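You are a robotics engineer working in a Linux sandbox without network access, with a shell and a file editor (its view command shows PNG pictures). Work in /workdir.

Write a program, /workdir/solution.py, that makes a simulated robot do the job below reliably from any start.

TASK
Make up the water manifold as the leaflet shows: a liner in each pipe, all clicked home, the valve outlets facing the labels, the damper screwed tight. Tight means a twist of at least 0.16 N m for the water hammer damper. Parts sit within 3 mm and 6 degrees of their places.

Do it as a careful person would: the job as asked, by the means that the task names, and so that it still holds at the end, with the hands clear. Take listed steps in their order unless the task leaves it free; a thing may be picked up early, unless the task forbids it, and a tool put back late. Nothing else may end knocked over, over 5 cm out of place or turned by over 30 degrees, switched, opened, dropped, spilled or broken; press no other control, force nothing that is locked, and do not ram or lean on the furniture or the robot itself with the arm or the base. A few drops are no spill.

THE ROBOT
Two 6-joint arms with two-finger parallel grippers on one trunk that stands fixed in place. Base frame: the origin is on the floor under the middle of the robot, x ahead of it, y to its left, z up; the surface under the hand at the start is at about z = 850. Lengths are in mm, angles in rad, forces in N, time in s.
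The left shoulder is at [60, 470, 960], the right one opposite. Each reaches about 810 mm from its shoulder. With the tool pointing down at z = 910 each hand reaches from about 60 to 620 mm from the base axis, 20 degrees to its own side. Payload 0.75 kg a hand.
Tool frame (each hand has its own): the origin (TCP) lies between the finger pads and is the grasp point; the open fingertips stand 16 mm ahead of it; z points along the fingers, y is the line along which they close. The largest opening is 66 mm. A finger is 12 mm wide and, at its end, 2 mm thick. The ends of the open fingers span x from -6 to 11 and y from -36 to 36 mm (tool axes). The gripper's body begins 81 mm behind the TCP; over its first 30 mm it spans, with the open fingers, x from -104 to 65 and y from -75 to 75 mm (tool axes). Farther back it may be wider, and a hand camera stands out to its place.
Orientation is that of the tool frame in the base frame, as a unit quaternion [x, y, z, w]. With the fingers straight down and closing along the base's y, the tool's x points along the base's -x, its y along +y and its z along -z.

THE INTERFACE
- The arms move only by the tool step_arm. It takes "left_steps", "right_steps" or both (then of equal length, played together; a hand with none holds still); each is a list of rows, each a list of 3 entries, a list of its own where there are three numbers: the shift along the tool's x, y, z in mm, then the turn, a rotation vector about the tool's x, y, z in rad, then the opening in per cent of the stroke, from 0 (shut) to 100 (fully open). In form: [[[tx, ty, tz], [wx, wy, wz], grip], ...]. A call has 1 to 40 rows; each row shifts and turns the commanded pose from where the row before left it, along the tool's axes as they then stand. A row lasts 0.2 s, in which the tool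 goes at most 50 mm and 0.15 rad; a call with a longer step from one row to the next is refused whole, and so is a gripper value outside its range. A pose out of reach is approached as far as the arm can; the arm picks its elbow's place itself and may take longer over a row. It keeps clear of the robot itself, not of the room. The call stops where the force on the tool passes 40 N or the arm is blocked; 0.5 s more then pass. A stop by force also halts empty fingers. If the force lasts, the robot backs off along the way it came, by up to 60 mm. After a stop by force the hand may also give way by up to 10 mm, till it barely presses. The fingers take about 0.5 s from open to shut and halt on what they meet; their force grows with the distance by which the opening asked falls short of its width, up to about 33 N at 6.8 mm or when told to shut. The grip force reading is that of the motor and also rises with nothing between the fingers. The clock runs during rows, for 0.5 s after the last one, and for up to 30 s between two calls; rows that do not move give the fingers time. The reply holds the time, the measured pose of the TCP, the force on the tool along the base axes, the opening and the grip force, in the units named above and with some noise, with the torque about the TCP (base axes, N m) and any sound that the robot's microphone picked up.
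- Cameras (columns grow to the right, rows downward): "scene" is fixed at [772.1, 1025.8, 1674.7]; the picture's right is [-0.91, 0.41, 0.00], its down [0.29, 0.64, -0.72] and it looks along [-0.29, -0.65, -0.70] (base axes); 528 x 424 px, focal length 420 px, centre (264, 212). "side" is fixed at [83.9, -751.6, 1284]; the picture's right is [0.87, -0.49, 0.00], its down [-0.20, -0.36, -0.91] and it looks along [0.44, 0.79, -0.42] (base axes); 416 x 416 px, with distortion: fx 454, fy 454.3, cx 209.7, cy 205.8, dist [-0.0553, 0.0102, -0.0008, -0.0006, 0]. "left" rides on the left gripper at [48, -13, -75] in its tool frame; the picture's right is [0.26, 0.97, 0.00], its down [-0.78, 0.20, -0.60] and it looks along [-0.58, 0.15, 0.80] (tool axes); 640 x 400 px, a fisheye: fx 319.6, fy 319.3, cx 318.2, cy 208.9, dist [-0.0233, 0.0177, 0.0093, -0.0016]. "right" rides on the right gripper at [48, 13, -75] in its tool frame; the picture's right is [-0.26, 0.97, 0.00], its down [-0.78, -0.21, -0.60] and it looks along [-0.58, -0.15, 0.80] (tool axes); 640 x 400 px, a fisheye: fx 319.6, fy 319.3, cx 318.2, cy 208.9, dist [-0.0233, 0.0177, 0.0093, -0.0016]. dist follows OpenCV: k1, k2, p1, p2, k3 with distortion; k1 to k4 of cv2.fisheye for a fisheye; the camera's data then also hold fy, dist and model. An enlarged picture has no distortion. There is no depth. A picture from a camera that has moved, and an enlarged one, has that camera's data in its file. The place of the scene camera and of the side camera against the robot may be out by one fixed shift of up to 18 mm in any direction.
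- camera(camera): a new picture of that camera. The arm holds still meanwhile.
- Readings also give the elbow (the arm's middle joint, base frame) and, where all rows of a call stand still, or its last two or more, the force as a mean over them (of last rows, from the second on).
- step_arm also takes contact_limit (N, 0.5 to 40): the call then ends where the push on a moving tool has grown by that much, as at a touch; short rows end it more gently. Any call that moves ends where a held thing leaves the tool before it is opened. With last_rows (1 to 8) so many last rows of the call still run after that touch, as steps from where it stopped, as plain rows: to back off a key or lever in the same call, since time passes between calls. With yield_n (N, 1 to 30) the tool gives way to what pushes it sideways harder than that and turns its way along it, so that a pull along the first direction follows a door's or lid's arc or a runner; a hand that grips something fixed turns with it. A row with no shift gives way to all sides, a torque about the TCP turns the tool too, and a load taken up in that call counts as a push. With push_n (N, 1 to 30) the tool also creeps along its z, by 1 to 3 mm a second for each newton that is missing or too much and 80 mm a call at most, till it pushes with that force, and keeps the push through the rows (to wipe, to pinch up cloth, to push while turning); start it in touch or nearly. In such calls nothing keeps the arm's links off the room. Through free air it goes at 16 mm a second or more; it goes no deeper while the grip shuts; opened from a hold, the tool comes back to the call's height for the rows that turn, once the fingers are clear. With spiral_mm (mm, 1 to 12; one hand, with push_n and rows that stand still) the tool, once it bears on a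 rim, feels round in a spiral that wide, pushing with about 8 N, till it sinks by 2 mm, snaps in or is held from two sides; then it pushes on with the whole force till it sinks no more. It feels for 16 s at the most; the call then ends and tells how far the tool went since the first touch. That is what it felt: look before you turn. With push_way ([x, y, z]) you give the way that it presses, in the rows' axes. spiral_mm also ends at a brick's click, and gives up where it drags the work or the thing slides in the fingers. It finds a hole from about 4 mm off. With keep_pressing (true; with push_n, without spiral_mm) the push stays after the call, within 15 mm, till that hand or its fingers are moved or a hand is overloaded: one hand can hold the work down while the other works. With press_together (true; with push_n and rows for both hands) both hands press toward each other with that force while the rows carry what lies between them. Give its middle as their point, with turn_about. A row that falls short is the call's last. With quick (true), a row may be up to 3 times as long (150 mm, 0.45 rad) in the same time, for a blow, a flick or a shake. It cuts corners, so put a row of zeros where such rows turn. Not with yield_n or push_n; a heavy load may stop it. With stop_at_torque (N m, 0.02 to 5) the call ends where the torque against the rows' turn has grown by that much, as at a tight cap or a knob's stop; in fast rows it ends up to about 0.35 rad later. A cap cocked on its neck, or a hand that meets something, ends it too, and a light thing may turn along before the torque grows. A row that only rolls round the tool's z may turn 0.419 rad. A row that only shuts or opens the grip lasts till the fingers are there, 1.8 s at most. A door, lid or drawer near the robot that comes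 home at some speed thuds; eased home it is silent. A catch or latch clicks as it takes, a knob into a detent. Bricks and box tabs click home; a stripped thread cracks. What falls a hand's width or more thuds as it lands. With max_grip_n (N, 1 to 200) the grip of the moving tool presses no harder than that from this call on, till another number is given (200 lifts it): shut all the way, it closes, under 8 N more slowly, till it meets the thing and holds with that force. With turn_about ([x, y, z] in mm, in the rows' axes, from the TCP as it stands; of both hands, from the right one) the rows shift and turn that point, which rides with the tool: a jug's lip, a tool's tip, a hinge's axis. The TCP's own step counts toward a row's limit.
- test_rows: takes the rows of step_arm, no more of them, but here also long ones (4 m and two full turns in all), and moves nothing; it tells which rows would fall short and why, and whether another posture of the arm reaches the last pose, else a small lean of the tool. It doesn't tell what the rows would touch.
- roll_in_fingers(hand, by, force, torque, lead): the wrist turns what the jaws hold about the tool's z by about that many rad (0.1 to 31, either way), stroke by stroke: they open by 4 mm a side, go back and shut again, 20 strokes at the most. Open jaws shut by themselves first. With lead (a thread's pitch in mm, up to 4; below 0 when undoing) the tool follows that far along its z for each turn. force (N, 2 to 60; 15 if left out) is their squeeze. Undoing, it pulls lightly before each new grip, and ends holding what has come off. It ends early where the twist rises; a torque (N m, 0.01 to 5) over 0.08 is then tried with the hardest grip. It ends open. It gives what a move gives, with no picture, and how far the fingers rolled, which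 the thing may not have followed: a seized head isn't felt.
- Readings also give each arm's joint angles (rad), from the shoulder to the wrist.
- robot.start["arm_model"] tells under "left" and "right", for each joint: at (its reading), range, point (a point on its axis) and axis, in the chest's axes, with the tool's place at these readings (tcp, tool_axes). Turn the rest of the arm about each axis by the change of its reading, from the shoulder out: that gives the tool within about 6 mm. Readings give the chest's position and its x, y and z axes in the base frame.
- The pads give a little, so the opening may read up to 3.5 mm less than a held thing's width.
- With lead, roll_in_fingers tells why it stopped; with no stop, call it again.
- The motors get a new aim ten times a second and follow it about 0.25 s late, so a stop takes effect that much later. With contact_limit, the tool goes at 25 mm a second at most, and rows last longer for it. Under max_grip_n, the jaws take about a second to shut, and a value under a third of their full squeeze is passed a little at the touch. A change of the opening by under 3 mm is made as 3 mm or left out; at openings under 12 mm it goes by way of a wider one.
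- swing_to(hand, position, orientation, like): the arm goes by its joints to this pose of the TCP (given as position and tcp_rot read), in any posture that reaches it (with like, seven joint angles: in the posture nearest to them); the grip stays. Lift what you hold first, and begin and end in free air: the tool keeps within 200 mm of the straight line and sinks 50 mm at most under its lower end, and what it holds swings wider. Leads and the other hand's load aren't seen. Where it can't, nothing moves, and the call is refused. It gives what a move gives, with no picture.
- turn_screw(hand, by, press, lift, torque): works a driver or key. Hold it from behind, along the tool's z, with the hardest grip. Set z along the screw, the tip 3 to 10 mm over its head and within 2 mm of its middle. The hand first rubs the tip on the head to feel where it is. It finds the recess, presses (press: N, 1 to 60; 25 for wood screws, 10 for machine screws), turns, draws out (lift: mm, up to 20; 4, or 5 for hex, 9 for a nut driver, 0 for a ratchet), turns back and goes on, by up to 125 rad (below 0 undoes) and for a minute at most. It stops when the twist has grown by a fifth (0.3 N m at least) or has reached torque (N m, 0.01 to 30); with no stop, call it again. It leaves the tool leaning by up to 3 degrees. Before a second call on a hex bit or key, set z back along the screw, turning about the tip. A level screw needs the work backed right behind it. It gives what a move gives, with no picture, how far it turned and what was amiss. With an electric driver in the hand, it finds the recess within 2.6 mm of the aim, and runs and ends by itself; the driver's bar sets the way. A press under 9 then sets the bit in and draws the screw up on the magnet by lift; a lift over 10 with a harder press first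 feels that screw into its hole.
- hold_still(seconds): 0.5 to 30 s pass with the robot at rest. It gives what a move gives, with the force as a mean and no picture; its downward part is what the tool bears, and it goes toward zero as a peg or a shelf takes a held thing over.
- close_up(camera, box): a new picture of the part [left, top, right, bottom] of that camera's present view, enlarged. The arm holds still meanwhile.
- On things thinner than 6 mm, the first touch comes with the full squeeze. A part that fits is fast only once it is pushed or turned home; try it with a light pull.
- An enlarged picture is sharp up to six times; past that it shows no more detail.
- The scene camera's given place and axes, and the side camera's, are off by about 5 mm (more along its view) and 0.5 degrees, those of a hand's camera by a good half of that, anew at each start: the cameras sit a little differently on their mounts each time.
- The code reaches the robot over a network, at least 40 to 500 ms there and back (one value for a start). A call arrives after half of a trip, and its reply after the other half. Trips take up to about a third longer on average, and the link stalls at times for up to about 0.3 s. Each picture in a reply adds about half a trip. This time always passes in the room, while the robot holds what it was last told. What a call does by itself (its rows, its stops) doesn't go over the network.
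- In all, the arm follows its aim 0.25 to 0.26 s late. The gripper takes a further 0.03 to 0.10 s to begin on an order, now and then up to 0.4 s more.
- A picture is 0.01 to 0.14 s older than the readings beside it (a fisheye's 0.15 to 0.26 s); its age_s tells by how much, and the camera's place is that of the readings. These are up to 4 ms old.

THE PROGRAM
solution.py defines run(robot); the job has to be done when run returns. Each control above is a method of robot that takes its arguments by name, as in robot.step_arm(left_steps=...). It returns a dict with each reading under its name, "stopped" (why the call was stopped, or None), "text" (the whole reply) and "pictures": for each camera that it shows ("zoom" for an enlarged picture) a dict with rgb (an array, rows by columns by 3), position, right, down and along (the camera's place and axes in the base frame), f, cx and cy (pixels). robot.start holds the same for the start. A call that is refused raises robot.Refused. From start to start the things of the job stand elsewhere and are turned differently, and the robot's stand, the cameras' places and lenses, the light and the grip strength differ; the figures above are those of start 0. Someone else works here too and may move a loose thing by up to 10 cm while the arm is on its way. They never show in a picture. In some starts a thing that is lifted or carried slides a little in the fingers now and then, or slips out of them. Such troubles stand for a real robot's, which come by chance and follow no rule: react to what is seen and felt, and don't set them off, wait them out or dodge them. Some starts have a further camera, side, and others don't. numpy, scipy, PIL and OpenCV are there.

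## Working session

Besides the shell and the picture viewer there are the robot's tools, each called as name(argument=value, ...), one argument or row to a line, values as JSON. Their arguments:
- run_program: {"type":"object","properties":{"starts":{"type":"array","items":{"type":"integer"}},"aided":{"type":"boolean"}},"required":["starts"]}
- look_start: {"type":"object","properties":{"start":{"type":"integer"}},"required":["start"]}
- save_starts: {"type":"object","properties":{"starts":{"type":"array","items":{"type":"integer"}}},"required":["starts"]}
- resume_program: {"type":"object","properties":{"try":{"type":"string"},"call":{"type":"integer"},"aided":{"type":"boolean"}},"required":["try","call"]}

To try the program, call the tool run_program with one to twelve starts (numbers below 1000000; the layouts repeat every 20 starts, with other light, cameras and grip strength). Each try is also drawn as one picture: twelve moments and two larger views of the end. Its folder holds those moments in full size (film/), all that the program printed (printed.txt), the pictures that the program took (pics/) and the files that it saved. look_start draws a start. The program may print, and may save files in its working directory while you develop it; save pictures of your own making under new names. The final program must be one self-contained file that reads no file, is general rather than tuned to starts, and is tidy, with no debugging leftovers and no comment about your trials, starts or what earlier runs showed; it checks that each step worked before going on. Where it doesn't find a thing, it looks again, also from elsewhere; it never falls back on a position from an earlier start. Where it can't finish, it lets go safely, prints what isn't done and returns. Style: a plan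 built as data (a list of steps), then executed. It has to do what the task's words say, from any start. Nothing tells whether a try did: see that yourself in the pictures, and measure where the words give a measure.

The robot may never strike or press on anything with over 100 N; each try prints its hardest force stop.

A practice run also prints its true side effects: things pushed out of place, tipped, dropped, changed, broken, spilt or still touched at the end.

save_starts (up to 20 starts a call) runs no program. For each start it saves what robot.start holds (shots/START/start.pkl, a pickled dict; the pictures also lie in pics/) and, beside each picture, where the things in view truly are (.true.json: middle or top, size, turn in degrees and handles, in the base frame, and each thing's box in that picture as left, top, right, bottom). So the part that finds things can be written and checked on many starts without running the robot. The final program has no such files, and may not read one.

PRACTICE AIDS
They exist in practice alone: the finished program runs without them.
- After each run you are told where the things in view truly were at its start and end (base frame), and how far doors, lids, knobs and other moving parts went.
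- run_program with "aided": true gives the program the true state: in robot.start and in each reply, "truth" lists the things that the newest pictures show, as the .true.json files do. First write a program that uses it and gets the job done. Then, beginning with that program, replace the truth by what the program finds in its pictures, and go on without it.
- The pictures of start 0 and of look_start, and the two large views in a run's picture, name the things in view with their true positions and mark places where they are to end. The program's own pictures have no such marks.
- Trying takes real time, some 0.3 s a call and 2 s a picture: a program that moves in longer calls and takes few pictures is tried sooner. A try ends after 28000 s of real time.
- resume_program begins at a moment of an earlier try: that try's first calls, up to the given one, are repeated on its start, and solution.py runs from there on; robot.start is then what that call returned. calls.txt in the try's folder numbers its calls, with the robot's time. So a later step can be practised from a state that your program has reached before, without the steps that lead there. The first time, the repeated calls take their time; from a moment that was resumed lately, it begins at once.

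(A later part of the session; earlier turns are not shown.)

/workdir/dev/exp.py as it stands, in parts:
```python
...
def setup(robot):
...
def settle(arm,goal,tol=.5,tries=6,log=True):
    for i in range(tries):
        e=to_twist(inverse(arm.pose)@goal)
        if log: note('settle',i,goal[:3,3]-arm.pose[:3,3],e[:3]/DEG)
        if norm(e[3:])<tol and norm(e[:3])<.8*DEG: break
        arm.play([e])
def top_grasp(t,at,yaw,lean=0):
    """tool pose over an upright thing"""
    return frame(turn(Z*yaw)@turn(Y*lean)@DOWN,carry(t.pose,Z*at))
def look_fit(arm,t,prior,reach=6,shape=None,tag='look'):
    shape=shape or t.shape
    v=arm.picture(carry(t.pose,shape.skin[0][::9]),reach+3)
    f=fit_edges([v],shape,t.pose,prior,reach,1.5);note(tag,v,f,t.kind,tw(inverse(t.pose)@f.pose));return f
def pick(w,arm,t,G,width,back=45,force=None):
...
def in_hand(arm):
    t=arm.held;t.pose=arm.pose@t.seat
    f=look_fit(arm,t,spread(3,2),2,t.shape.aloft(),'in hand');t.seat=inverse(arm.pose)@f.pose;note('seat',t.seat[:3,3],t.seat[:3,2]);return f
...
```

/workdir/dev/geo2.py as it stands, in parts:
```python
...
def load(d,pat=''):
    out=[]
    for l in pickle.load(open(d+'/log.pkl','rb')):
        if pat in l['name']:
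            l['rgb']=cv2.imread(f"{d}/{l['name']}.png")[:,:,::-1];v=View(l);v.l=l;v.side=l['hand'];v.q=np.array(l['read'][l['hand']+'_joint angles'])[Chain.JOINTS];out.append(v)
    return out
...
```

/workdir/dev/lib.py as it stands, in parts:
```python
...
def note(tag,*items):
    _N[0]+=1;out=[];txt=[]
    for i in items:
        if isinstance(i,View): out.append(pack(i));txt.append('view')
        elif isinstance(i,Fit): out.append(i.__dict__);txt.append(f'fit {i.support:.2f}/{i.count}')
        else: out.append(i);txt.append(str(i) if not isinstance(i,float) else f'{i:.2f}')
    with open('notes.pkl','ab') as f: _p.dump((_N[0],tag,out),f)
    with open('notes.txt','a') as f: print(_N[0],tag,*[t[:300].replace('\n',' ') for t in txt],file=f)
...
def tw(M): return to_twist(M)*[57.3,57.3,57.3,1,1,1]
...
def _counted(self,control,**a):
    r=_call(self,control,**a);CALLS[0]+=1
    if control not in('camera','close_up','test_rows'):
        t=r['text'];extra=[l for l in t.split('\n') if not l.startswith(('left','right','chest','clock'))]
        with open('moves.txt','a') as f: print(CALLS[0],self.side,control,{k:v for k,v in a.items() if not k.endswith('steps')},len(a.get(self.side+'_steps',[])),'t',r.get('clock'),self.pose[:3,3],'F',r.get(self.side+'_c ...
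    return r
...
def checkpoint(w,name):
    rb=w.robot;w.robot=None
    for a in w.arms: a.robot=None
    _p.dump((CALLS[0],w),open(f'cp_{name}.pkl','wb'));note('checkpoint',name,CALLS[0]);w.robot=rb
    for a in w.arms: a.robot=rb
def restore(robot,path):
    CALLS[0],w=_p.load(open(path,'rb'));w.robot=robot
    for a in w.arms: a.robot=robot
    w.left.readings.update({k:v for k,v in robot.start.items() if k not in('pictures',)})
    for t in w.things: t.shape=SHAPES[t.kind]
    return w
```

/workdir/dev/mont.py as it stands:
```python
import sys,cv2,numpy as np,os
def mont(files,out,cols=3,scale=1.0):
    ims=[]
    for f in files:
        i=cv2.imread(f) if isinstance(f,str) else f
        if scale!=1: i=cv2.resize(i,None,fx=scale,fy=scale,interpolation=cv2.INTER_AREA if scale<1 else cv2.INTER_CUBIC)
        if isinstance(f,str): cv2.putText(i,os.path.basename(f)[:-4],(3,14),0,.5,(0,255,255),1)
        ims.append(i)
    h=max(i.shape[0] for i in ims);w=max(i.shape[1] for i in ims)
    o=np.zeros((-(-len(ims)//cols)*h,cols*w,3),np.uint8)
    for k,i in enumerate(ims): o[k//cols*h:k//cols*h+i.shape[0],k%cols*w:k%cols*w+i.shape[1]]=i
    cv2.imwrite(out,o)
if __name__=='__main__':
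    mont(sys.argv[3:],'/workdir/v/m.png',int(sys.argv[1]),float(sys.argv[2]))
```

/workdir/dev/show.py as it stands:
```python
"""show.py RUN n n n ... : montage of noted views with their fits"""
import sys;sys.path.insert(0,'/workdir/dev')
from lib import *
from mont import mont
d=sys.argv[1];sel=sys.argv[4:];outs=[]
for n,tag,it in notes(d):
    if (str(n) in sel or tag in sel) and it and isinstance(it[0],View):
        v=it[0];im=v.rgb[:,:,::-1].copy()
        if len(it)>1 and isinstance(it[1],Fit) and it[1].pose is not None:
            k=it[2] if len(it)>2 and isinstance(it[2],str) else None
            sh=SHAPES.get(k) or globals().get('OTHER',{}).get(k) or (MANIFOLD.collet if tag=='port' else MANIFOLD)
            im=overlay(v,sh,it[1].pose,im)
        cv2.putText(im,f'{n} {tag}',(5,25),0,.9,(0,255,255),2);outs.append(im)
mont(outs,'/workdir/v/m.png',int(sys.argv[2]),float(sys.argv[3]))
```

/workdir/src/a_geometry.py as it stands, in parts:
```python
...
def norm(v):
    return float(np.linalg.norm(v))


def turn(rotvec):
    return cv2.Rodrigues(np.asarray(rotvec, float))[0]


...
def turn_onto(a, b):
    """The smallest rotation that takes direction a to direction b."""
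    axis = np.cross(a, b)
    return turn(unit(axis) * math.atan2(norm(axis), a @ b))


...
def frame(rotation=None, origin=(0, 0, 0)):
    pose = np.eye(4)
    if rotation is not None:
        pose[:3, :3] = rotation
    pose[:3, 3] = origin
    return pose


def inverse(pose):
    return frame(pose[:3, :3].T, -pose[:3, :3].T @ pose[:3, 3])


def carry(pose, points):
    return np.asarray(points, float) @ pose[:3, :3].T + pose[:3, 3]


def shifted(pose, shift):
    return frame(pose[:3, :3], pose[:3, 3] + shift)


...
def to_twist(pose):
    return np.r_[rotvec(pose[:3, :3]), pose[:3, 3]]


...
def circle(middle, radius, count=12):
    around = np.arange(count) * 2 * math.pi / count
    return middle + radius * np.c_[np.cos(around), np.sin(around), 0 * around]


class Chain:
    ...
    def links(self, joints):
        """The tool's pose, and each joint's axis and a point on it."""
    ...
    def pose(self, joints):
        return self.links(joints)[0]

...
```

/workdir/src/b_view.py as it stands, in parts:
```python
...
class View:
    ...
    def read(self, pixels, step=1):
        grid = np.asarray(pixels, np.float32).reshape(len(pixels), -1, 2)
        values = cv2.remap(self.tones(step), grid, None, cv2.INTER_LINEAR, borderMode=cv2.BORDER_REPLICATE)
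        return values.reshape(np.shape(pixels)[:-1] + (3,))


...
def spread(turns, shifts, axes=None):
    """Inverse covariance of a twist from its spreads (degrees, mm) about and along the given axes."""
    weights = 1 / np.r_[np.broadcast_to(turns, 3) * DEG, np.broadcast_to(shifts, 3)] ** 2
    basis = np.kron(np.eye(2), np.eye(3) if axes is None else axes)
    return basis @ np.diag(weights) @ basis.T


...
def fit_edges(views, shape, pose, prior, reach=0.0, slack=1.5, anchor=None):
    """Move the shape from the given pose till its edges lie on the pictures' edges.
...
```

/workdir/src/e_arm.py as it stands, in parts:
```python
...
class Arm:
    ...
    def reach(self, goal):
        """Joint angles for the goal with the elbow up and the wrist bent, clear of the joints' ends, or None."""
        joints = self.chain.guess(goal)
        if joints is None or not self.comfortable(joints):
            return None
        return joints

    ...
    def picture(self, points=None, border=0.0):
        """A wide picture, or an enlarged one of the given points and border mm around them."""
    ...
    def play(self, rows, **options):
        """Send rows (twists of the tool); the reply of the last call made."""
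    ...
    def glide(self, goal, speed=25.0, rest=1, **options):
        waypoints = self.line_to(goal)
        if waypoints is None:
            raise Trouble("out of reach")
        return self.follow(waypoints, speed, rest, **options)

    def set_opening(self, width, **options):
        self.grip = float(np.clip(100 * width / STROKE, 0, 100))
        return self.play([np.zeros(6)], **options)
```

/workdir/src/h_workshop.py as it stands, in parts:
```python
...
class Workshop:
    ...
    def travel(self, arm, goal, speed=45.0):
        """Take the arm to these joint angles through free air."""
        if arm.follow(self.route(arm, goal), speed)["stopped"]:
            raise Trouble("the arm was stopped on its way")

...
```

View /workdir/v/m.png

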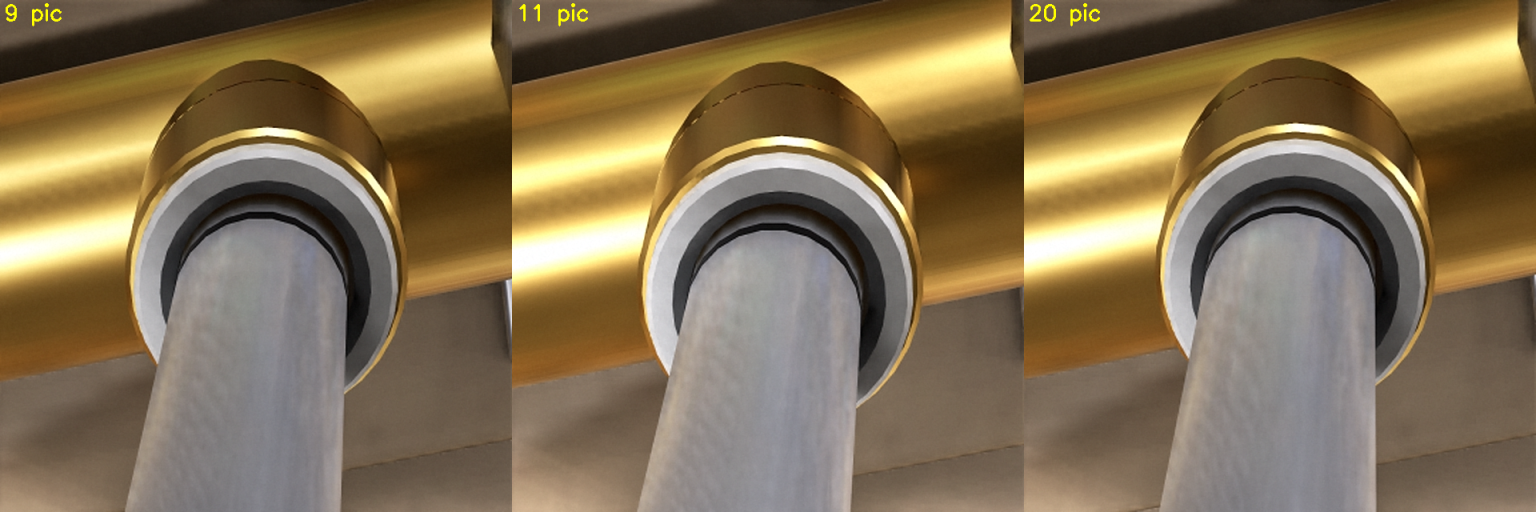

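```bash
cd /workdir; python3 - <<'E'
p='/workdir/dev/lib.py';s=open(p).read()
s=s.replace("if not l.startswith(('left','right','chest','clock'))]","if not l.startswith(('left_','right_','chest','clock','left joints','right joints','stops so far'))]")
open(p,'w').write(s)
E
cat > solution.py <<'E'
import sys; sys.path.insert(0,'/workdir/dev')
from exp import *
def run(robot):
    w=restore(robot,'/workdir/runs/010_start0/cp_hover.pkl');a=w.left;G=w.G;R=G[:3,:3];t=a.held
    def up(d,n=1,**o):
        r=a.play([np.r_[0,0,0,a.pose[:3,:3].T@vec(0,0,d)]]*n,**o);note('z',d,n,o,a.pose[:3,3]-G[:3,3],a.read('contact_force'),r['stopped'],[k for k in r if 'sound' in k or 'hear' in k]);return r
    P=carry(G@t.seat,vec(0,0,0))
    r=up(0,3,push_n=25,spiral_mm=3)
    note('pic',a.picture(circle(P,20)))
    r=up(0,5,push_n=30,yield_n=2)
    note('pic',a.picture(circle(P,20)))
    for i in range(9): up(5)
    note('pic',a.picture(circle(P,20)))
    for i in range(4): up(-5)
    a.set_opening(30)
E
```

```text
(no output)
```

resume_program(
  try="010_start0",
  call=25,
  aided=true,
)

```text
start 0: the program ran to its end; ended at 60 s after 19 calls; force stops 0; side effects: none; picture: runs/012_start0/film.png
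truly, at the start (base frame, mm): brass manifold middle [319.0, 145.0, 887.0], turned -95.0 degrees; pipe liner middle [410.0, 156.0, 863.0], turned 29.0 degrees; pipe liner middle [405.0, 259.0, 863.0], turned -145.0 degrees; pipe liner middle [503.0, 159.0, 863.0], turned -51.0 degrees; pipe liner middle [464.0, 165.0, 863.0], turned 20.0 degrees; short pipe middle [352.0, 403.0, 898.0], turned -90.0 degrees; appliance valve middle [409.0, -61.0, 862.0], turned 99.0 degrees; blue handwheel middle [414.0, 95.0, 861.0], turned 179.0 degrees; long pipe middle [396.0, 403.0, 920.0], turned -90.0 degrees; appliance valve middle [282.0, -184.0, 862.0], turned 71.0 degrees; green handwheel middle [320.0, -373.0, 861.0], turned -109.0 degrees; short pipe middle [308.0, 403.0, 898.0], turned -90.0 degrees; appliance valve middle [376.0, -290.0, 862.0], turned 98.0 degrees; yellow handwheel middle [304.0, -86.0, 861.0], turned 0.0 degrees; pipe stub middle [418.0, 309.0, 857.0], turned 179.0 degrees; stop end middle [387.0, -374.0, 862.0], turned 106.0 degrees
truly, at the end (base frame, mm): brass manifold middle [319.0, 145.0, 887.0], turned -95.0 degrees; pipe liner middle [410.0, 156.0, 863.0], turned 29.0 degrees; pipe liner middle [405.0, 259.0, 863.0], turned -145.0 degrees; pipe liner middle [503.0, 159.0, 863.0], turned -51.0 degrees; pipe liner middle [464.0, 165.0, 863.0], turned 20.0 degrees; short pipe middle [352.0, 403.0, 898.0], turned -90.0 degrees; appliance valve middle [409.0, -61.0, 862.0], turned 99.0 degrees; blue handwheel middle [414.0, 95.0, 861.0], turned 179.0 degrees; long pipe middle [333.0, 204.0, 968.0], turned -53.0 degrees; appliance valve middle [282.0, -184.0, 862.0], turned 71.0 degrees; green handwheel middle [320.0, -373.0, 861.0], turned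 -109.0 degrees; short pipe middle [308.0, 403.0, 898.0], turned -90.0 degrees; appliance valve middle [376.0, -290.0, 862.0], turned 98.0 degrees; yellow handwheel middle [304.0, -86.0, 861.0], turned 0.0 degrees; pipe stub middle [418.0, 309.0, 857.0], turned 179.0 degrees; stop end middle [387.0, -374.0, 862.0], turned 106.0 degrees
```

```bash
cd /workdir; d=$(ls -d runs/* | tail -1); echo $d; cut -c1-100 $d/notes.txt; head -3 $d/moves.txt; python3 dev/show.py $d 3 .6 pic
```

```text
runs/012_start0
1 z 0 3 {'push_n': 25, 'spiral_mm': 3} [  4.06  -0.5  -22.38] [-5.6, 4.3, 12.7] None []
2 pic view
3 z 0 5 {'push_n': 30, 'yield_n': 2} [  5.24  -2.18 -24.38] [-3.3, 4.8, 35.9] None []
4 pic view
5 z 5 1 {} [  5.04  -2.07 -24.38] [-6.7, 7.0, 23.8] None []
6 z 5 1 {} [  4.93  -2.16 -24.35] [-6.9, 6.9, 15.0] None []
7 z 5 1 {} [  4.94  -2.23 -24.3 ] [-5.6, 4.4, 9.3] None []
8 z 5 1 {} [  4.85  -2.3  -23.96] [-4.7, 4.2, 2.3] None []
9 z 5 1 {} [  4.48  -1.5  -23.39] [-3.0, 4.1, -3.5] None []
10 z 5 1 {} [  4.2   -0.86 -19.25] [-4.6, 4.1, -4.7] None []
11 z 5 1 {} [  4.07  -1.24 -14.66] [-4.2, 4.4, -3.4] None []
12 z 5 1 {} [  4.17  -1.02 -10.84] [-2.6, 2.5, -3.7] None []
13 z 5 1 {} [ 3.98 -0.7  -7.12] [-2.4, 2.1, -3.9] None []
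14 pic view
15 z -5 1 {} [ 4.48 -1.08 -6.83] [2.6, -1.3, 2.9] None []
16 z -5 1 {} [  5.27  -1.72 -10.26] [0.6, -0.3, 2.9] None []
17 z -5 1 {} [  5.28  -1.56 -15.16] [1.5, -0.6, 3.6] None []
18 z -5 1 {} [  5.18  -1.79 -19.98] [-0.4, -0.3, 2.1] None []
26 left step_arm {'push_n': 25, 'spiral_mm': 3} 3 t 45.2 [ 330.83  205.24 1022.76] F [-5.6, 4.3, 12.7] op 12.8 33.0  the left tool went since the first touch: [3.0, 0.9, -1.4]
28 left step_arm {'push_n': 30, 'yield_n': 2} 5 t 47.2 [ 332.    203.56 1020.75] F [-3.3, 4.8, 35.9] op 12.8 33.2  
30 left step_arm {} 1 t 48.3 [ 331.81  203.67 1020.75] F [-6.7, 7.0, 23.8] op 12.8 33.1  
```

```bash
cd /workdir; cat > solution.py <<'E'
import sys; sys.path.insert(0,'/workdir/dev')
from exp import *
def run(robot):
    w=restore(robot,'/workdir/runs/010_start0/cp_hover.pkl');a=w.left;G=w.G;R=G[:3,:3];t=a.held;a.held=None;a.grip=45
    P=carry(G@t.seat,vec(0,0,0));t.pose=frame(None,P-Z*21)
    f=look_fit(a,t,spread(1,3),5);top=carry(f.pose,Z*128);note('top',top-P)
    a.set_opening(0)
    G=frame(turn(Z*-30*DEG)@DOWN);G[:3,3]=top-G[:3,:3]@vec(1.7,0,16)
    def up(d,n=1,**o):
        r=a.play([np.r_[0,0,0,a.pose[:3,:3].T@vec(0,0,d)]]*n,**o);note('z',d,n,o,a.pose[:3,3]-G[:3,3],a.read('contact_force'),r['stopped']);return r
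    a.glide(shifted(G,Z*8));settle(a,shifted(G,Z*4),.5,5,False)
    checkpoint(w,'top')
    note('pic',a.picture(circle(top,15)))
    for i in range(20):
        if up(-3)['stopped']: break
    note('pic',a.picture(circle(top,15)))
    note('pic',a.picture(circle(P,20)))
    a.glide(shifted(G,Z*30));a.set_opening(30)
E
```

```text
(no output)
```

resume_program(
  try="010_start0",
  call=42,
  aided=true,
)

```text
start 0: the program ran to its end; ended at 64 s after 26 calls; force stops 1, the hardest at 40 N; side effects: none; picture: runs/013_start0/film.png
truly, at the start (base frame, mm): brass manifold middle [319.0, 145.0, 887.0], turned -95.0 degrees; pipe liner middle [410.0, 156.0, 863.0], turned 29.0 degrees; pipe liner middle [405.0, 259.0, 863.0], turned -145.0 degrees; pipe liner middle [503.0, 159.0, 863.0], turned -51.0 degrees; pipe liner middle [464.0, 165.0, 863.0], turned 20.0 degrees; short pipe middle [352.0, 403.0, 898.0], turned -90.0 degrees; appliance valve middle [409.0, -61.0, 862.0], turned 99.0 degrees; blue handwheel middle [414.0, 95.0, 861.0], turned 179.0 degrees; long pipe middle [396.0, 403.0, 920.0], turned -90.0 degrees; appliance valve middle [282.0, -184.0, 862.0], turned 71.0 degrees; green handwheel middle [320.0, -373.0, 861.0], turned -109.0 degrees; short pipe middle [308.0, 403.0, 898.0], turned -90.0 degrees; appliance valve middle [376.0, -290.0, 862.0], turned 98.0 degrees; yellow handwheel middle [304.0, -86.0, 861.0], turned 0.0 degrees; pipe stub middle [418.0, 309.0, 857.0], turned 179.0 degrees; stop end middle [387.0, -374.0, 862.0], turned 106.0 degrees
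truly, at the end (base frame, mm): brass manifold middle [319.0, 145.0, 887.0], turned -95.0 degrees; pipe liner middle [410.0, 156.0, 863.0], turned 29.0 degrees; pipe liner middle [405.0, 259.0, 863.0], turned -145.0 degrees; pipe liner middle [503.0, 159.0, 863.0], turned -51.0 degrees; pipe liner middle [464.0, 165.0, 863.0], turned 20.0 degrees; short pipe middle [352.0, 403.0, 898.0], turned -90.0 degrees; appliance valve middle [409.0, -61.0, 862.0], turned 99.0 degrees; blue handwheel middle [414.0, 95.0, 861.0], turned 179.0 degrees; long pipe middle [332.0, 204.0, 967.0], turned -67.0 degrees; appliance valve middle [282.0, -184.0, 862.0], turned 71.0 degrees; green handwheel middle [320.0, -373.0, 861.0], turned -109.0 degrees; short pipe middle [308.0, 403.0, 898.0], turned -90.0 degrees; appliance valve middle [376.0, -290.0, 862.0], turned 98.0 degrees; yellow handwheel middle [304.0, -86.0, 861.0], turned 0.0 degrees; pipe stub middle [418.0, 309.0, 857.0], turned 179.0 degrees; stop end middle [387.0, -374.0, 862.0], turned 106.0 degrees
```

```bash
cd /workdir; d=$(ls -d runs/* | tail -1); echo $d; cut -c1-140 $d/notes.txt; grep -vE " $" $d/moves.txt; python3 dev/show.py $d 3 .6 pic
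```

```text
runs/013_start0
1 look view fit 0.51/415 long pipe [-0.14  0.01 -0.   -1.15 -0.18  0.84]
2 top [ -1.12   0.14 107.84]
3 checkpoint top 33
4 pic view
5 z -3 1 {} [-0.42  0.87  5.22] [1.7, -0.5, 0.2] None
6 z -3 1 {} [0.27 0.13 2.69] [3.5, -3.4, 3.1] None
7 z -3 1 {} [ 0.46 -0.38  1.26] [2.5, -2.9, 3.8] None
8 z -3 1 {} [ 0.66 -0.71 -0.05] [4.3, -3.2, 9.6] None
9 z -3 1 {} [ 0.36 -1.18 -0.11] [4.3, -3.9, 13.0] None
10 z -3 1 {} [ 0.94 -1.37 -0.13] [2.2, -2.8, 14.6] None
11 z -3 1 {} [ 0.49 -1.14 -0.15] [2.6, -3.4, 17.9] None
12 z -3 1 {} [ 0.85 -2.26 -0.12] [2.8, -2.7, 19.5] None
13 z -3 1 {} [ 0.64 -3.36 -0.08] [2.4, -2.7, 23.7] None
14 z -3 1 {} [ 0.44 -1.15 -1.18] [0.7, 0.3, 26.9] None
15 z -3 1 {} [ 0.53 -1.27 -1.1 ] [0.3, 0.7, 32.7] None
16 z -3 1 {} [ 0.83 -1.57 -1.14] [-0.4, 2.3, 36.7] None
17 z -3 1 {} [-0.36 -2.36 -0.69] [0.8, -0.8, 4.2] stopped in row 1 (left hand): the force on the tool passed its limit at 40 N (the readings
18 pic view
19 pic view
44 left step_arm {} 1 t 57.8 [ 327.56  203.53 1048.2 ] F [0.7, 0.3, 26.9] op 0.0 26.0  heard: snap
47 left step_arm {} 1 t 60.6 [ 326.76  202.33 1048.68] F [0.8, -0.8, 4.2] op 0.0 0.1 STOP stopped in row 1 (left hand): the force on the tool passed its limit at 40 N (the readings are from after the stop); the commanded pose is now the measured one stopped in row 1 (left hand): the force on the tool passed its limit at 40 N (the readings are from after the stop); the commanded pose is now the measured one
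```

```bash
cd /workdir; cat > solution.py <<'E'
import sys; sys.path.insert(0,'/workdir/dev')
from exp import *
def run(robot):
    w=setup(robot);a=w.left;log=[]
    for P in ((330,200,1000),(300,20,960)):
        w.travel(a,a.reach(frame(turn(Z*-30*DEG)@DOWN,P)))
        q0=a.told_joints;cmd=np.zeros(6)
        for d in [1]*8+[-1]*14+[1]*14+[-4,4,-4,4,-8,8]:
            dq=d*vec(1,1,1,2,2,2)*.12*DEG
            q=a.told_joints;a.play([to_twist(inverse(a.chain.pose(q))@a.chain.pose(q+dq))]);cmd+=dq
            T,ax,pt=a.chain.links(a.told_joints);F=vec(*a.read('contact_force'));tq=vec(*a.read('torque'))
            log.append(np.r_[cmd/DEG,(a.told_joints-q0)/DEG,np.cross(ax,T[:3,3]-pt)@F/1000+ax@tq])
    np.save('fric.npy',log)
E
```

```text
(no output)
```

run_program(
  starts=[0],
  aided=true,
)

```text
start 0: the program ran to its end; ended at 80 s after 86 calls; force stops 0; side effects: none; picture: runs/014_start0/film.png
truly, at the start (base frame, mm): brass manifold middle [319.0, 145.0, 887.0], turned -95.0 degrees; pipe liner middle [410.0, 156.0, 863.0], turned 29.0 degrees; pipe liner middle [405.0, 259.0, 863.0], turned -145.0 degrees; pipe liner middle [503.0, 159.0, 863.0], turned -51.0 degrees; pipe liner middle [464.0, 165.0, 863.0], turned 20.0 degrees; short pipe middle [352.0, 403.0, 898.0], turned -90.0 degrees; appliance valve middle [409.0, -61.0, 862.0], turned 99.0 degrees; blue handwheel middle [414.0, 95.0, 861.0], turned 179.0 degrees; long pipe middle [396.0, 403.0, 920.0], turned -90.0 degrees; appliance valve middle [282.0, -184.0, 862.0], turned 71.0 degrees; green handwheel middle [320.0, -373.0, 861.0], turned -109.0 degrees; short pipe middle [308.0, 403.0, 898.0], turned -90.0 degrees; appliance valve middle [376.0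, -290.0, 862.0], turned 98.0 degrees; yellow handwheel middle [304.0, -86.0, 861.0], turned 0.0 degrees; pipe stub middle [418.0, 309.0, 857.0], turned 179.0 degrees; stop end middle [387.0, -374.0, 862.0], turned 106.0 degrees
truly, at the end (base frame, mm): brass manifold middle [319.0, 145.0, 887.0], turned -95.0 degrees; pipe liner middle [410.0, 156.0, 863.0], turned 29.0 degrees; pipe liner middle [405.0, 259.0, 863.0], turned -145.0 degrees; pipe liner middle [503.0, 159.0, 863.0], turned -51.0 degrees; pipe liner middle [464.0, 165.0, 863.0], turned 20.0 degrees; short pipe middle [352.0, 403.0, 898.0], turned -90.0 degrees; appliance valve middle [409.0, -61.0, 862.0], turned 99.0 degrees; blue handwheel middle [414.0, 95.0, 861.0], turned 179.0 degrees; long pipe middle [396.0, 403.0, 920.0], turned -90.0 degrees; appliance valve middle [282.0, -184.0, 862.0], turned 71.0 degrees; green handwheel middle [320.0, -373.0, 861.0], turned -109.0 degrees; short pipe middle [308.0, 403.0, 898.0], turned -90.0 degrees; appliance valve middle [376.0, -290.0, 862.0], turned 98.0 degrees; yellow handwheel middle [304.0, -86.0, 861.0], turned 0.0 degrees; pipe stub middle [418.0, 309.0, 857.0], turned 179.0 degrees; stop end middle [387.0, -374.0, 862.0], turned 106.0 degrees
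```

```bash
cd /workdir; d=$(ls -d runs/* | tail -1); python3 - <<E
import numpy as np,cv2
L=np.load('$d/fric.npy');im=np.full((900,1500,3),255,np.uint8)
for h in(0,1):
  for j in range(6):
    l=L[h*42:h*42+42];sc=100 if j<3 else 50;ox=250+500*(j%3);oy=220+450*(j//3)
    pts=np.c_[ox+l[:,j]*sc*1.8,oy-l[:,6+j]*sc*1.8].astype(int);col=((255,0,0),(0,0,255))[h]
    cv2.polylines(im,[pts[:36]],False,col,1);[cv2.circle(im,tuple(p),3 if i<36 else 6,col,1) for i,p in enumerate(pts.tolist())]
    cv2.line(im,(ox-200,oy+200),(ox+200,oy-200),(0,180,0))
    lag=l[:,j]-l[:,6+j];k=np.polyfit(np.radians(lag),l[:,12+j],1)[0]
    print(h,j,'half band deg',round((lag[30:36].mean()-lag[17:22].mean())/2,3),'k',round(k,1),'tau',l[30:36,12+j].mean().round(2),l[17:22,12+j].mean().round(2))
cv2.imwrite('v/m.png',im)
E
```

```text
0 0 half band deg 0.204 k -2.0 tau 0.08 -0.01
0 1 half band deg 0.506 k -84.9 tau -0.69 1.21
0 2 half band deg 0.309 k -129.3 tau -0.39 0.5
0 3 half band deg 0.067 k -15.0 tau -0.01 0.03
0 4 half band deg 0.28 k -72.4 tau -0.05 -0.13
0 5 half band deg 0.284 k -4.9 tau -0.04 0.0
1 0 half band deg 0.172 k -13.9 tau -0.02 -0.1
1 1 half band deg 0.617 k -42.1 tau -0.43 0.78
1 2 half band deg 0.037 k -122.8 tau -0.25 -0.08
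1 3 half band deg 0.187 k -13.8 tau -0.07 0.01
1 4 half band deg 0.261 k -60.4 tau -0.11 -0.38
1 5 half band deg 0.161 k -1.8 tau -0.0 0.02
```

View /workdir/v/m.png

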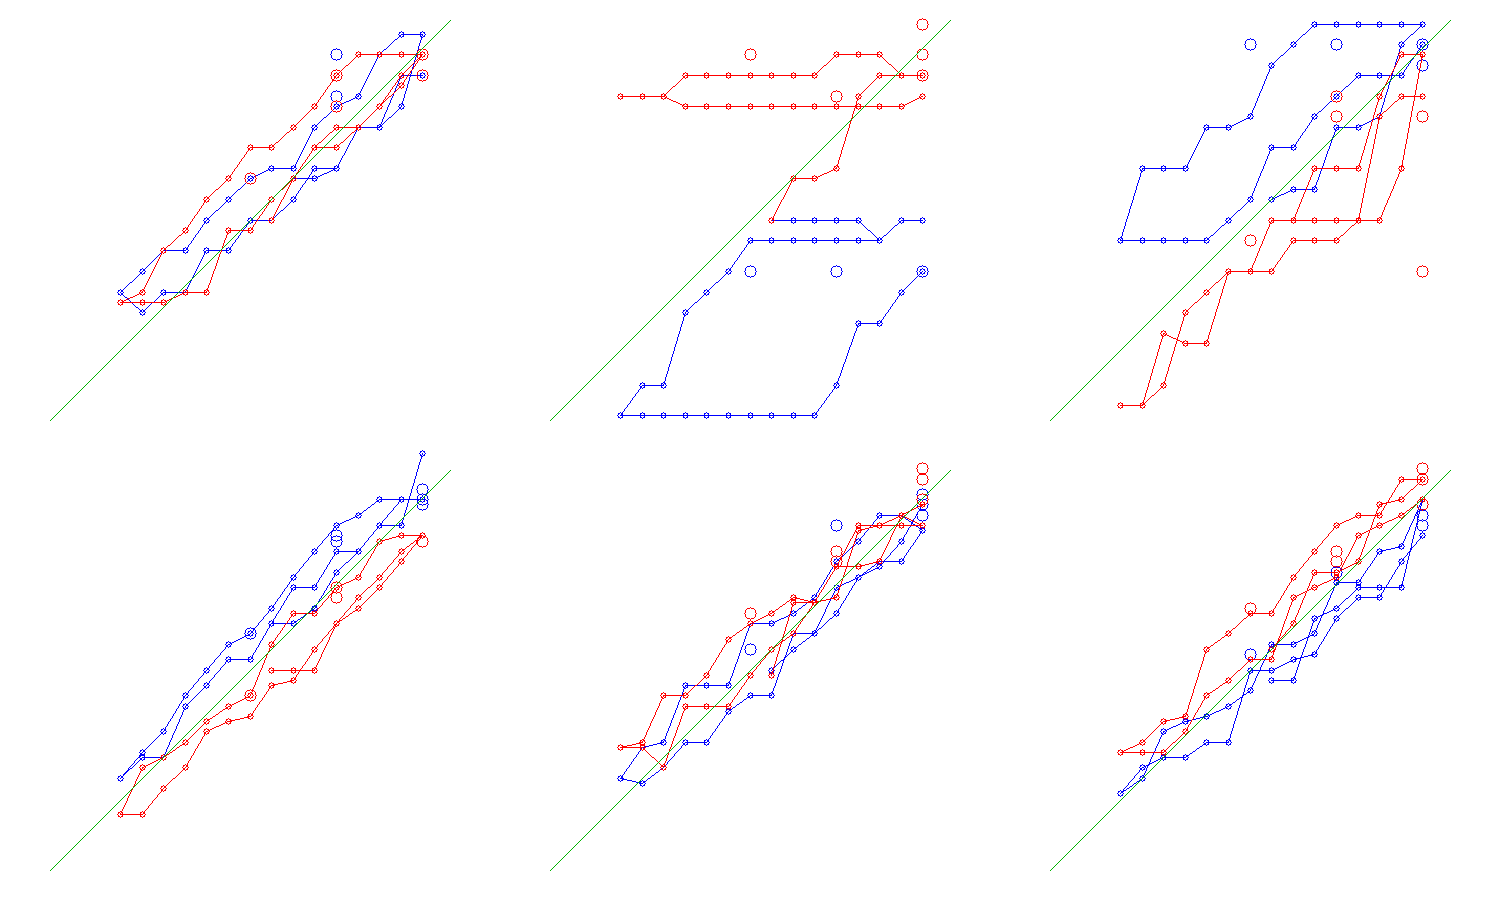

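```bash
cd /workdir; tail -2 runs/013_start0/calls.txt; cat >> dev/exp.py <<'E'
STIFF=vec(43,265,227,10,37,10)*1000
def give(arm,point,force):
    """row that makes the arm push with this force at the point without moving"""
    q=arm.joints;T,ax,pt=arm.chain.links(q)
    return to_twist(inverse(T)@arm.chain.pose(q+np.cross(ax,point-pt)@force/STIFF))
def heard(r): return [l for l in r['text'].split('\n') if l.startswith('heard')]
def enter(arm,G,tip,tol=.6,depth=4):
    """G: tool pose with the tip (tool axes) at the mouth"""
    mouth=carry(G,tip);waits=0;arm.glide(shifted(G,Z*8),20);blocked=0
    for i in range(30):
        off=carry(arm.pose,tip)-mouth;F=arm.read('contact_force');note('enter',off,F,to_twist(inverse(arm.pose)@G)[:3]/DEG)
        if off[2]<-depth: return True
        if F[2]>9: return False
        step=2.2
        if -.5<off[2]<3.5 and norm(off[:2])>tol and waits<6: step=0;waits+=1
        e=to_twist(inverse(arm.pose)@shifted(G,Z*off[2]))*(.8 if off[2]>-1 else .3)
        arm.play([e+np.r_[0,0,0,arm.pose[:3,:3].T@(-Z*step)]])
def press(arm,G,tip,top=36,step=5):
    mouth=carry(G,tip)
    for i in range(16):
        p=carry(arm.pose,tip);F=arm.read('contact_force')
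        if F[2]>top-2: return False
        e=to_twist(inverse(arm.pose)@shifted(G,Z*(p-mouth)[2]))*.3
        r=arm.play([e+give(arm,p,-Z*min(step,top-F[2]))]);note('press',carry(arm.pose,tip)-mouth,arm.read('contact_force'),to_twist(inverse(arm.pose)@G)[:3]/DEG,heard(r),bool(r['stopped']))
        if heard(r): return True
        if r['stopped']: return False
def relax(arm,tip):
    F=arm.read('contact_force')
    arm.play([give(arm,carry(arm.pose,tip),Z*(F[2]+1))]);note('relax',arm.read('contact_force'))
def upright(t,yaw,P):
    R=turn(Z*yaw)@DOWN;R=turn_onto(R@t.seat[:3,2],Z)@R
    return frame(R,P-R@t.seat[:3,3])
def top_push(a,top,yaw,width=0,x=1.7):
    G=frame(turn(Z*yaw)@DOWN);tip=vec(x,0,16);G[:3,3]=top-G[:3,:3]@tip
    a.glide(shifted(a.pose,Z*(G[2,3]+10-a.pose[2,3])));a.set_opening(width);enter(a,G,tip,.8,0);ok=press(a,G,tip);relax(a,tip);return ok
E
cat > solution.py <<'E'
import sys; sys.path.insert(0,'/workdir/dev')
from exp import *
def run(robot):
    w=restore(robot,'/workdir/runs/010_start0/cp_hover.pkl');a=w.left;G=w.G;t=a.held;tip=t.seat[:3,3];P=carry(G,tip)
    enter(a,G,tip);a.glide(shifted(G,-Z*20),12)
    ok=press(a,G,tip,32);relax(a,tip);a.set_opening(30);a.held=t.holder=None;t.pose=frame(None,P-Z*22)
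    if not ok: top_push(a,P+Z*107,-30*DEG)
    a.glide(shifted(a.pose,Z*40));pipe=t
    checkpoint(w,'pipe')
    t=w.things[4]
    pick(w,a,t,top_grasp(t,37,-30*DEG),14)
    a.glide(shifted(a.pose,Z*50),15);in_hand(a)
    G=upright(t,-30*DEG,carry(pipe.pose,Z*128))
    w.travel(a,a.reach(shifted(G,Z*25-G[:3,0]*12)));in_hand(a)
    v=a.picture(circle(carry(pipe.pose,Z*128),16));v.screens=[(t.shape,a.pose@t.seat)]
    f=fit_edges([v],pipe.shape,pipe.pose,spread(.3,(3,3,.7)),4,1.5);note('target',v,f,pipe.kind,tw(inverse(pipe.pose)@f.pose))
    P=carry(f.pose,Z*128);w.G=G=upright(t,-30*DEG,P);tip=t.seat[:3,3];checkpoint(w,'liner')
    enter(a,G,tip,.5);note('pic',a.picture(circle(P,16)));a.glide(shifted(G,-Z*17),10);note('pic',a.picture(circle(P,16)))
    a.set_opening(24);note('pic',a.picture(circle(P,16)))
    a.held=t.holder=None;t.pose=frame(None,P-Z*25)
    top_push(a,P+Z*3,-30*DEG);a.glide(shifted(a.pose,Z*30));a.set_opening(30);note('pic',a.picture(circle(P,16)))
    checkpoint(w,'lined')
E
```

```text
67 62.7 s step_arm
68 63.8 s step_arm
```

resume_program(
  try="010_start0",
  call=25,
  aided=true,
)

```text
start 0: the program ran to its end; ended at 101 s after 78 calls; force stops 0; side effects: none; picture: runs/015_start0/film.png
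truly, at the start (base frame, mm): brass manifold middle [319.0, 145.0, 887.0], turned -95.0 degrees; pipe liner middle [410.0, 156.0, 863.0], turned 29.0 degrees; pipe liner middle [405.0, 259.0, 863.0], turned -145.0 degrees; pipe liner middle [503.0, 159.0, 863.0], turned -51.0 degrees; pipe liner middle [464.0, 165.0, 863.0], turned 20.0 degrees; short pipe middle [352.0, 403.0, 898.0], turned -90.0 degrees; appliance valve middle [409.0, -61.0, 862.0], turned 99.0 degrees; blue handwheel middle [414.0, 95.0, 861.0], turned 179.0 degrees; long pipe middle [396.0, 403.0, 920.0], turned -90.0 degrees; appliance valve middle [282.0, -184.0, 862.0], turned 71.0 degrees; green handwheel middle [320.0, -373.0, 861.0], turned -109.0 degrees; short pipe middle [308.0, 403.0, 898.0], turned -90.0 degrees; appliance valve middle [376.0, -290.0, 862.0], turned 98.0 degrees; yellow handwheel middle [304.0, -86.0, 861.0], turned 0.0 degrees; pipe stub middle [418.0, 309.0, 857.0], turned 179.0 degrees; stop end middle [387.0, -374.0, 862.0], turned 106.0 degrees
truly, at the end (base frame, mm): brass manifold middle [319.0, 145.0, 887.0], turned -95.0 degrees; pipe liner middle [410.0, 156.0, 863.0], turned 29.0 degrees; pipe liner middle [332.0, 204.0, 1019.0], turned -145.0 degrees; pipe liner middle [503.0, 159.0, 863.0], turned -51.0 degrees; pipe liner middle [464.0, 165.0, 863.0], turned 20.0 degrees; short pipe middle [352.0, 403.0, 898.0], turned -90.0 degrees; appliance valve middle [409.0, -61.0, 862.0], turned 99.0 degrees; blue handwheel middle [414.0, 95.0, 861.0], turned 179.0 degrees; long pipe middle [332.0, 204.0, 967.0], turned -67.0 degrees; appliance valve middle [282.0, -184.0, 862.0], turned 71.0 degrees; green handwheel middle [320.0, -373.0, 861.0],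 turned -109.0 degrees; short pipe middle [308.0, 403.0, 898.0], turned -90.0 degrees; appliance valve middle [376.0, -290.0, 862.0], turned 98.0 degrees; yellow handwheel middle [304.0, -86.0, 861.0], turned 0.0 degrees; pipe stub middle [418.0, 309.0, 857.0], turned 179.0 degrees; stop end middle [387.0, -374.0, 862.0], turned 106.0 degrees
```

```bash
cd /workdir; d=$(ls -d runs/* | tail -1); echo $d; cut -c1-140 $d/notes.txt; grep -vE " $" $d/moves.txt | cut -c1-200; python3 dev/show.py $d 4 .6 pic look 'in hand' target
```

```text
runs/015_start0
1 enter [-1.58  0.67  3.17] [-2.1, 3.5, -3.7] [ 0.15 -0.64 -0.09]
2 enter [ 0.03 -0.26  3.45] [2.0, -2.1, 0.1] [ 0.13 -0.28 -0.09]
3 enter [ 1.93 -2.08  2.51] [5.0, -6.1, 3.2] [ 0.03  0.22 -0.12]
4 enter [ 0.28 -0.42  1.35] [6.3, -6.3, 2.3] [-0.04 -0.   -0.02]
5 enter [ 0.44 -0.7   0.62] [5.6, -4.7, 2.5] [-0.    0.11 -0.02]
6 enter [-0.33 -0.48 -0.58] [6.4, -6.1, 2.1] [-0.03 -0.01 -0.14]
7 enter [ 0.32 -0.45 -1.77] [5.8, -5.9, 1.8] [-0.01  0.11 -0.15]
8 enter [ 0.27 -0.15 -3.87] [6.0, -5.0, 2.5] [ 0.1   0.07 -0.17]
9 enter [ 0.84  0.19 -5.85] [4.2, -3.7, 1.8] [ 0.13  0.19 -0.08]
10 press [ -0.44   0.59 -20.69] [2.3, -1.6, 4.4] [-0.14  0.13  0.26] [] False
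11 press [ -0.54   0.79 -20.78] [1.4, -0.8, 8.8] [-0.14  0.13  0.15] [] False
12 press [ -0.48   1.12 -20.97] [-1.4, 2.1, 12.9] [-0.03  0.09 -0.1 ] [] False
13 press [ -0.6    2.13 -21.13] [-3.6, 3.4, 16.5] [ 0.14 -0.19 -0.19] [] False
14 press [ -0.48   3.18 -21.4 ] [-2.8, 2.5, 21.2] [ 0.33 -0.35  0.07] [] False
15 press [ -0.63   2.01 -22.76] [-0.8, 0.5, 28.3] [ 0.47 -0.26  0.06] ['heard: snap'] False
16 relax [-5.6, 4.0, -8.7]
17 checkpoint pipe 44
18 look view fit 0.94/134 liner [-0.03 -0.35  0.   -5.69  1.58  1.81]
19 settle 0 [-1.35 -2.79  5.45] [ 0.17 -0.73 -0.09]
20 settle 1 [ 0.08 -0.05  3.82] [ 0.36 -0.51 -0.09]
21 settle 2 [ 0.44  1.05 -2.37] [0.03 0.41 0.04]
22 settle 0 [ 0.14  0.32 -5.37] [-0.08  0.77  0.14]
23 settle 1 [ 1.02 -0.1   1.48] [-0.11 -0.18  0.  ]
24 settle 2 [ 0.5  -1.75  1.35] [-0.06 -0.44  0.13]
25 gripped liner 12.80 32.80 [ 46.25 173.39  -0.    -0.81  -1.49  36.04]
26 in hand view fit 0.92/113 liner [-2.35  0.3   0.    0.51  0.29 -0.5 ]
27 seat [-1.11 -0.98 36.54] [ 0.03  0.04 -1.  ]
28 in hand view fit 0.95/112 liner [-0.05 -0.05  0.    0.1  -0.02  0.02]
29 seat [-1.21 -0.95 36.51] [ 0.03  0.04 -1.  ]
30 target view fit 0.63/290 long pipe [ 0.07 -0.12 -0.   -0.5   0.18  0.13]
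31 checkpoint liner 60
32 enter [ 2.35 -1.96 12.04] [6.4, -7.6, 3.8] [0.04 0.51 0.26]
33 enter [ 1.51 -1.18 11.16] [6.0, -5.6, 2.5] [0.12 0.37 0.25]
34 enter [-0.08  0.6   7.71] [6.5, -6.1, 4.1] [ 0.33 -0.16  0.11]
35 enter [-0.77 -0.38  5.67] [6.4, -5.6, 4.0] [-0.06 -0.29 -0.03]
36 enter [-0.58 -0.59  3.07] [6.6, -5.5, 3.1] [-0.03 -0.18  0.06]
37 enter [-0.24 -1.45  2.4 ] [6.8, -6.3, 4.0] [-0.26  0.24 -0.54]
38 enter [-0.33 -1.35  2.4 ] [4.3, -4.1, 1.9] [-0.26  0.24 -0.32]
39 enter [-0.97  0.58  2.47] [-0.4, -0.3, -3.2] [ 0.12 -0.1  -0.19]
40 enter [-0.37  1.27  2.68] [0.5, -1.0, -2.3] [ 0.12 -0.1   0.06]
41 enter [-0.27  1.16  2.78] [-2.3, 1.4, -3.5] [ 0.12 -0.1   0.17]
42 enter [0.31 0.28 4.35] [-3.8, 4.1, -3.8] [-0.05  0.18  0.32]
43 enter [0.52 0.2  4.55] [-0.3, 0.6, 0.5] [-0.04  0.18  0.32]
44 enter [ 1.39 -0.58  4.53] [1.4, -1.6, 2.6] [-0.07  0.54  0.07]
45 enter [ 0.66 -0.52  2.12] [2.1, -2.1, 3.8] [-0.12  0.32 -0.32]
46 enter [-0.53 -0.26 -0.38] [3.0, -1.5, 3.2] [-0.21 -0.01  0.13]
47 enter [-0.59  0.32 -1.66] [0.5, -0.4, 2.0] [-0.1  -0.04  0.12]
48 enter [-0.27  0.57 -2.74] [1.9, -0.8, 3.5] [ 0.01 -0.07  0.01]
49 enter [-0.1  -0.03 -4.55] [0.6, 0.3, 3.3] [-0.1  -0.04 -0.01]
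50 pic view
51 pic view
52 pic view
53 enter [ 1.84 -0.94  5.71] [6.0, -4.4, 2.7] [ 0.59 -0.5   0.35]
54 enter [ 0.45 -1.41  2.94] [6.1, -6.8, 3.6] [-0.21  0.05 -0.19]
55 enter [ 0.44 -0.27  2.83] [6.1, -5.9, 1.8] [-0.21  0.05 -0.07]
56 enter [ 0.21 -0.1   1.24] [6.3, -5.4, 3.0] [-0.24 -0.06 -0.09]
57 enter [-0.17  0.34 -0.66] [6.2, -5.9, 2.7] [-0.24 -0.06 -0.1 ]
58 press [ 0.22  1.24 -1.1 ] [4.6, -4.3, 5.9] [ 0.23 -0.07  0.02] [] False
59 press [ 0.21  1.34 -1.19] [2.5, -0.8, 9.6] [0.18 0.19 0.01] [] False
60 press [ 0.21  1.26 -1.3 ] [2.6, -2.5, 15.5] [0.18 0.19 0.01] [] False
61 press [ 0.21  1.35 -1.29] [0.5, 1.8, 13.8] [0.18 0.19 0.12] [] False
62 press [ 0.11  1.43 -1.38] [-2.3, 4.2, 18.0] [0.18 0.2  0.25] [] False
63 press [-0.06  1.57 -1.51] [-0.4, 3.3, 23.4] [0.15 0.08 0.26] [] False
64 press [-0.08  1.67 -1.5 ] [-3.4, 5.4, 26.9] [ 0.12 -0.03  0.25] [] False
65 press [-0.07  1.61 -1.6 ] [-2.8, 5.2, 32.5] [ 0.12 -0.03  0.26] [] False
66 press [ 0.01  1.48 -1.62] [-2.3, 5.2, 37.3] [ 0.01 -0.    0.26] [] False
67 relax [-4.3, 4.9, -2.5]
68 pic view
69 checkpoint lined 103
41 left step_arm {} 1 t 41.2 [ 326.11  206.62 1022.37] F [-0.8, 0.5, 28.3] op 13.6 32.9  heard: snap
```

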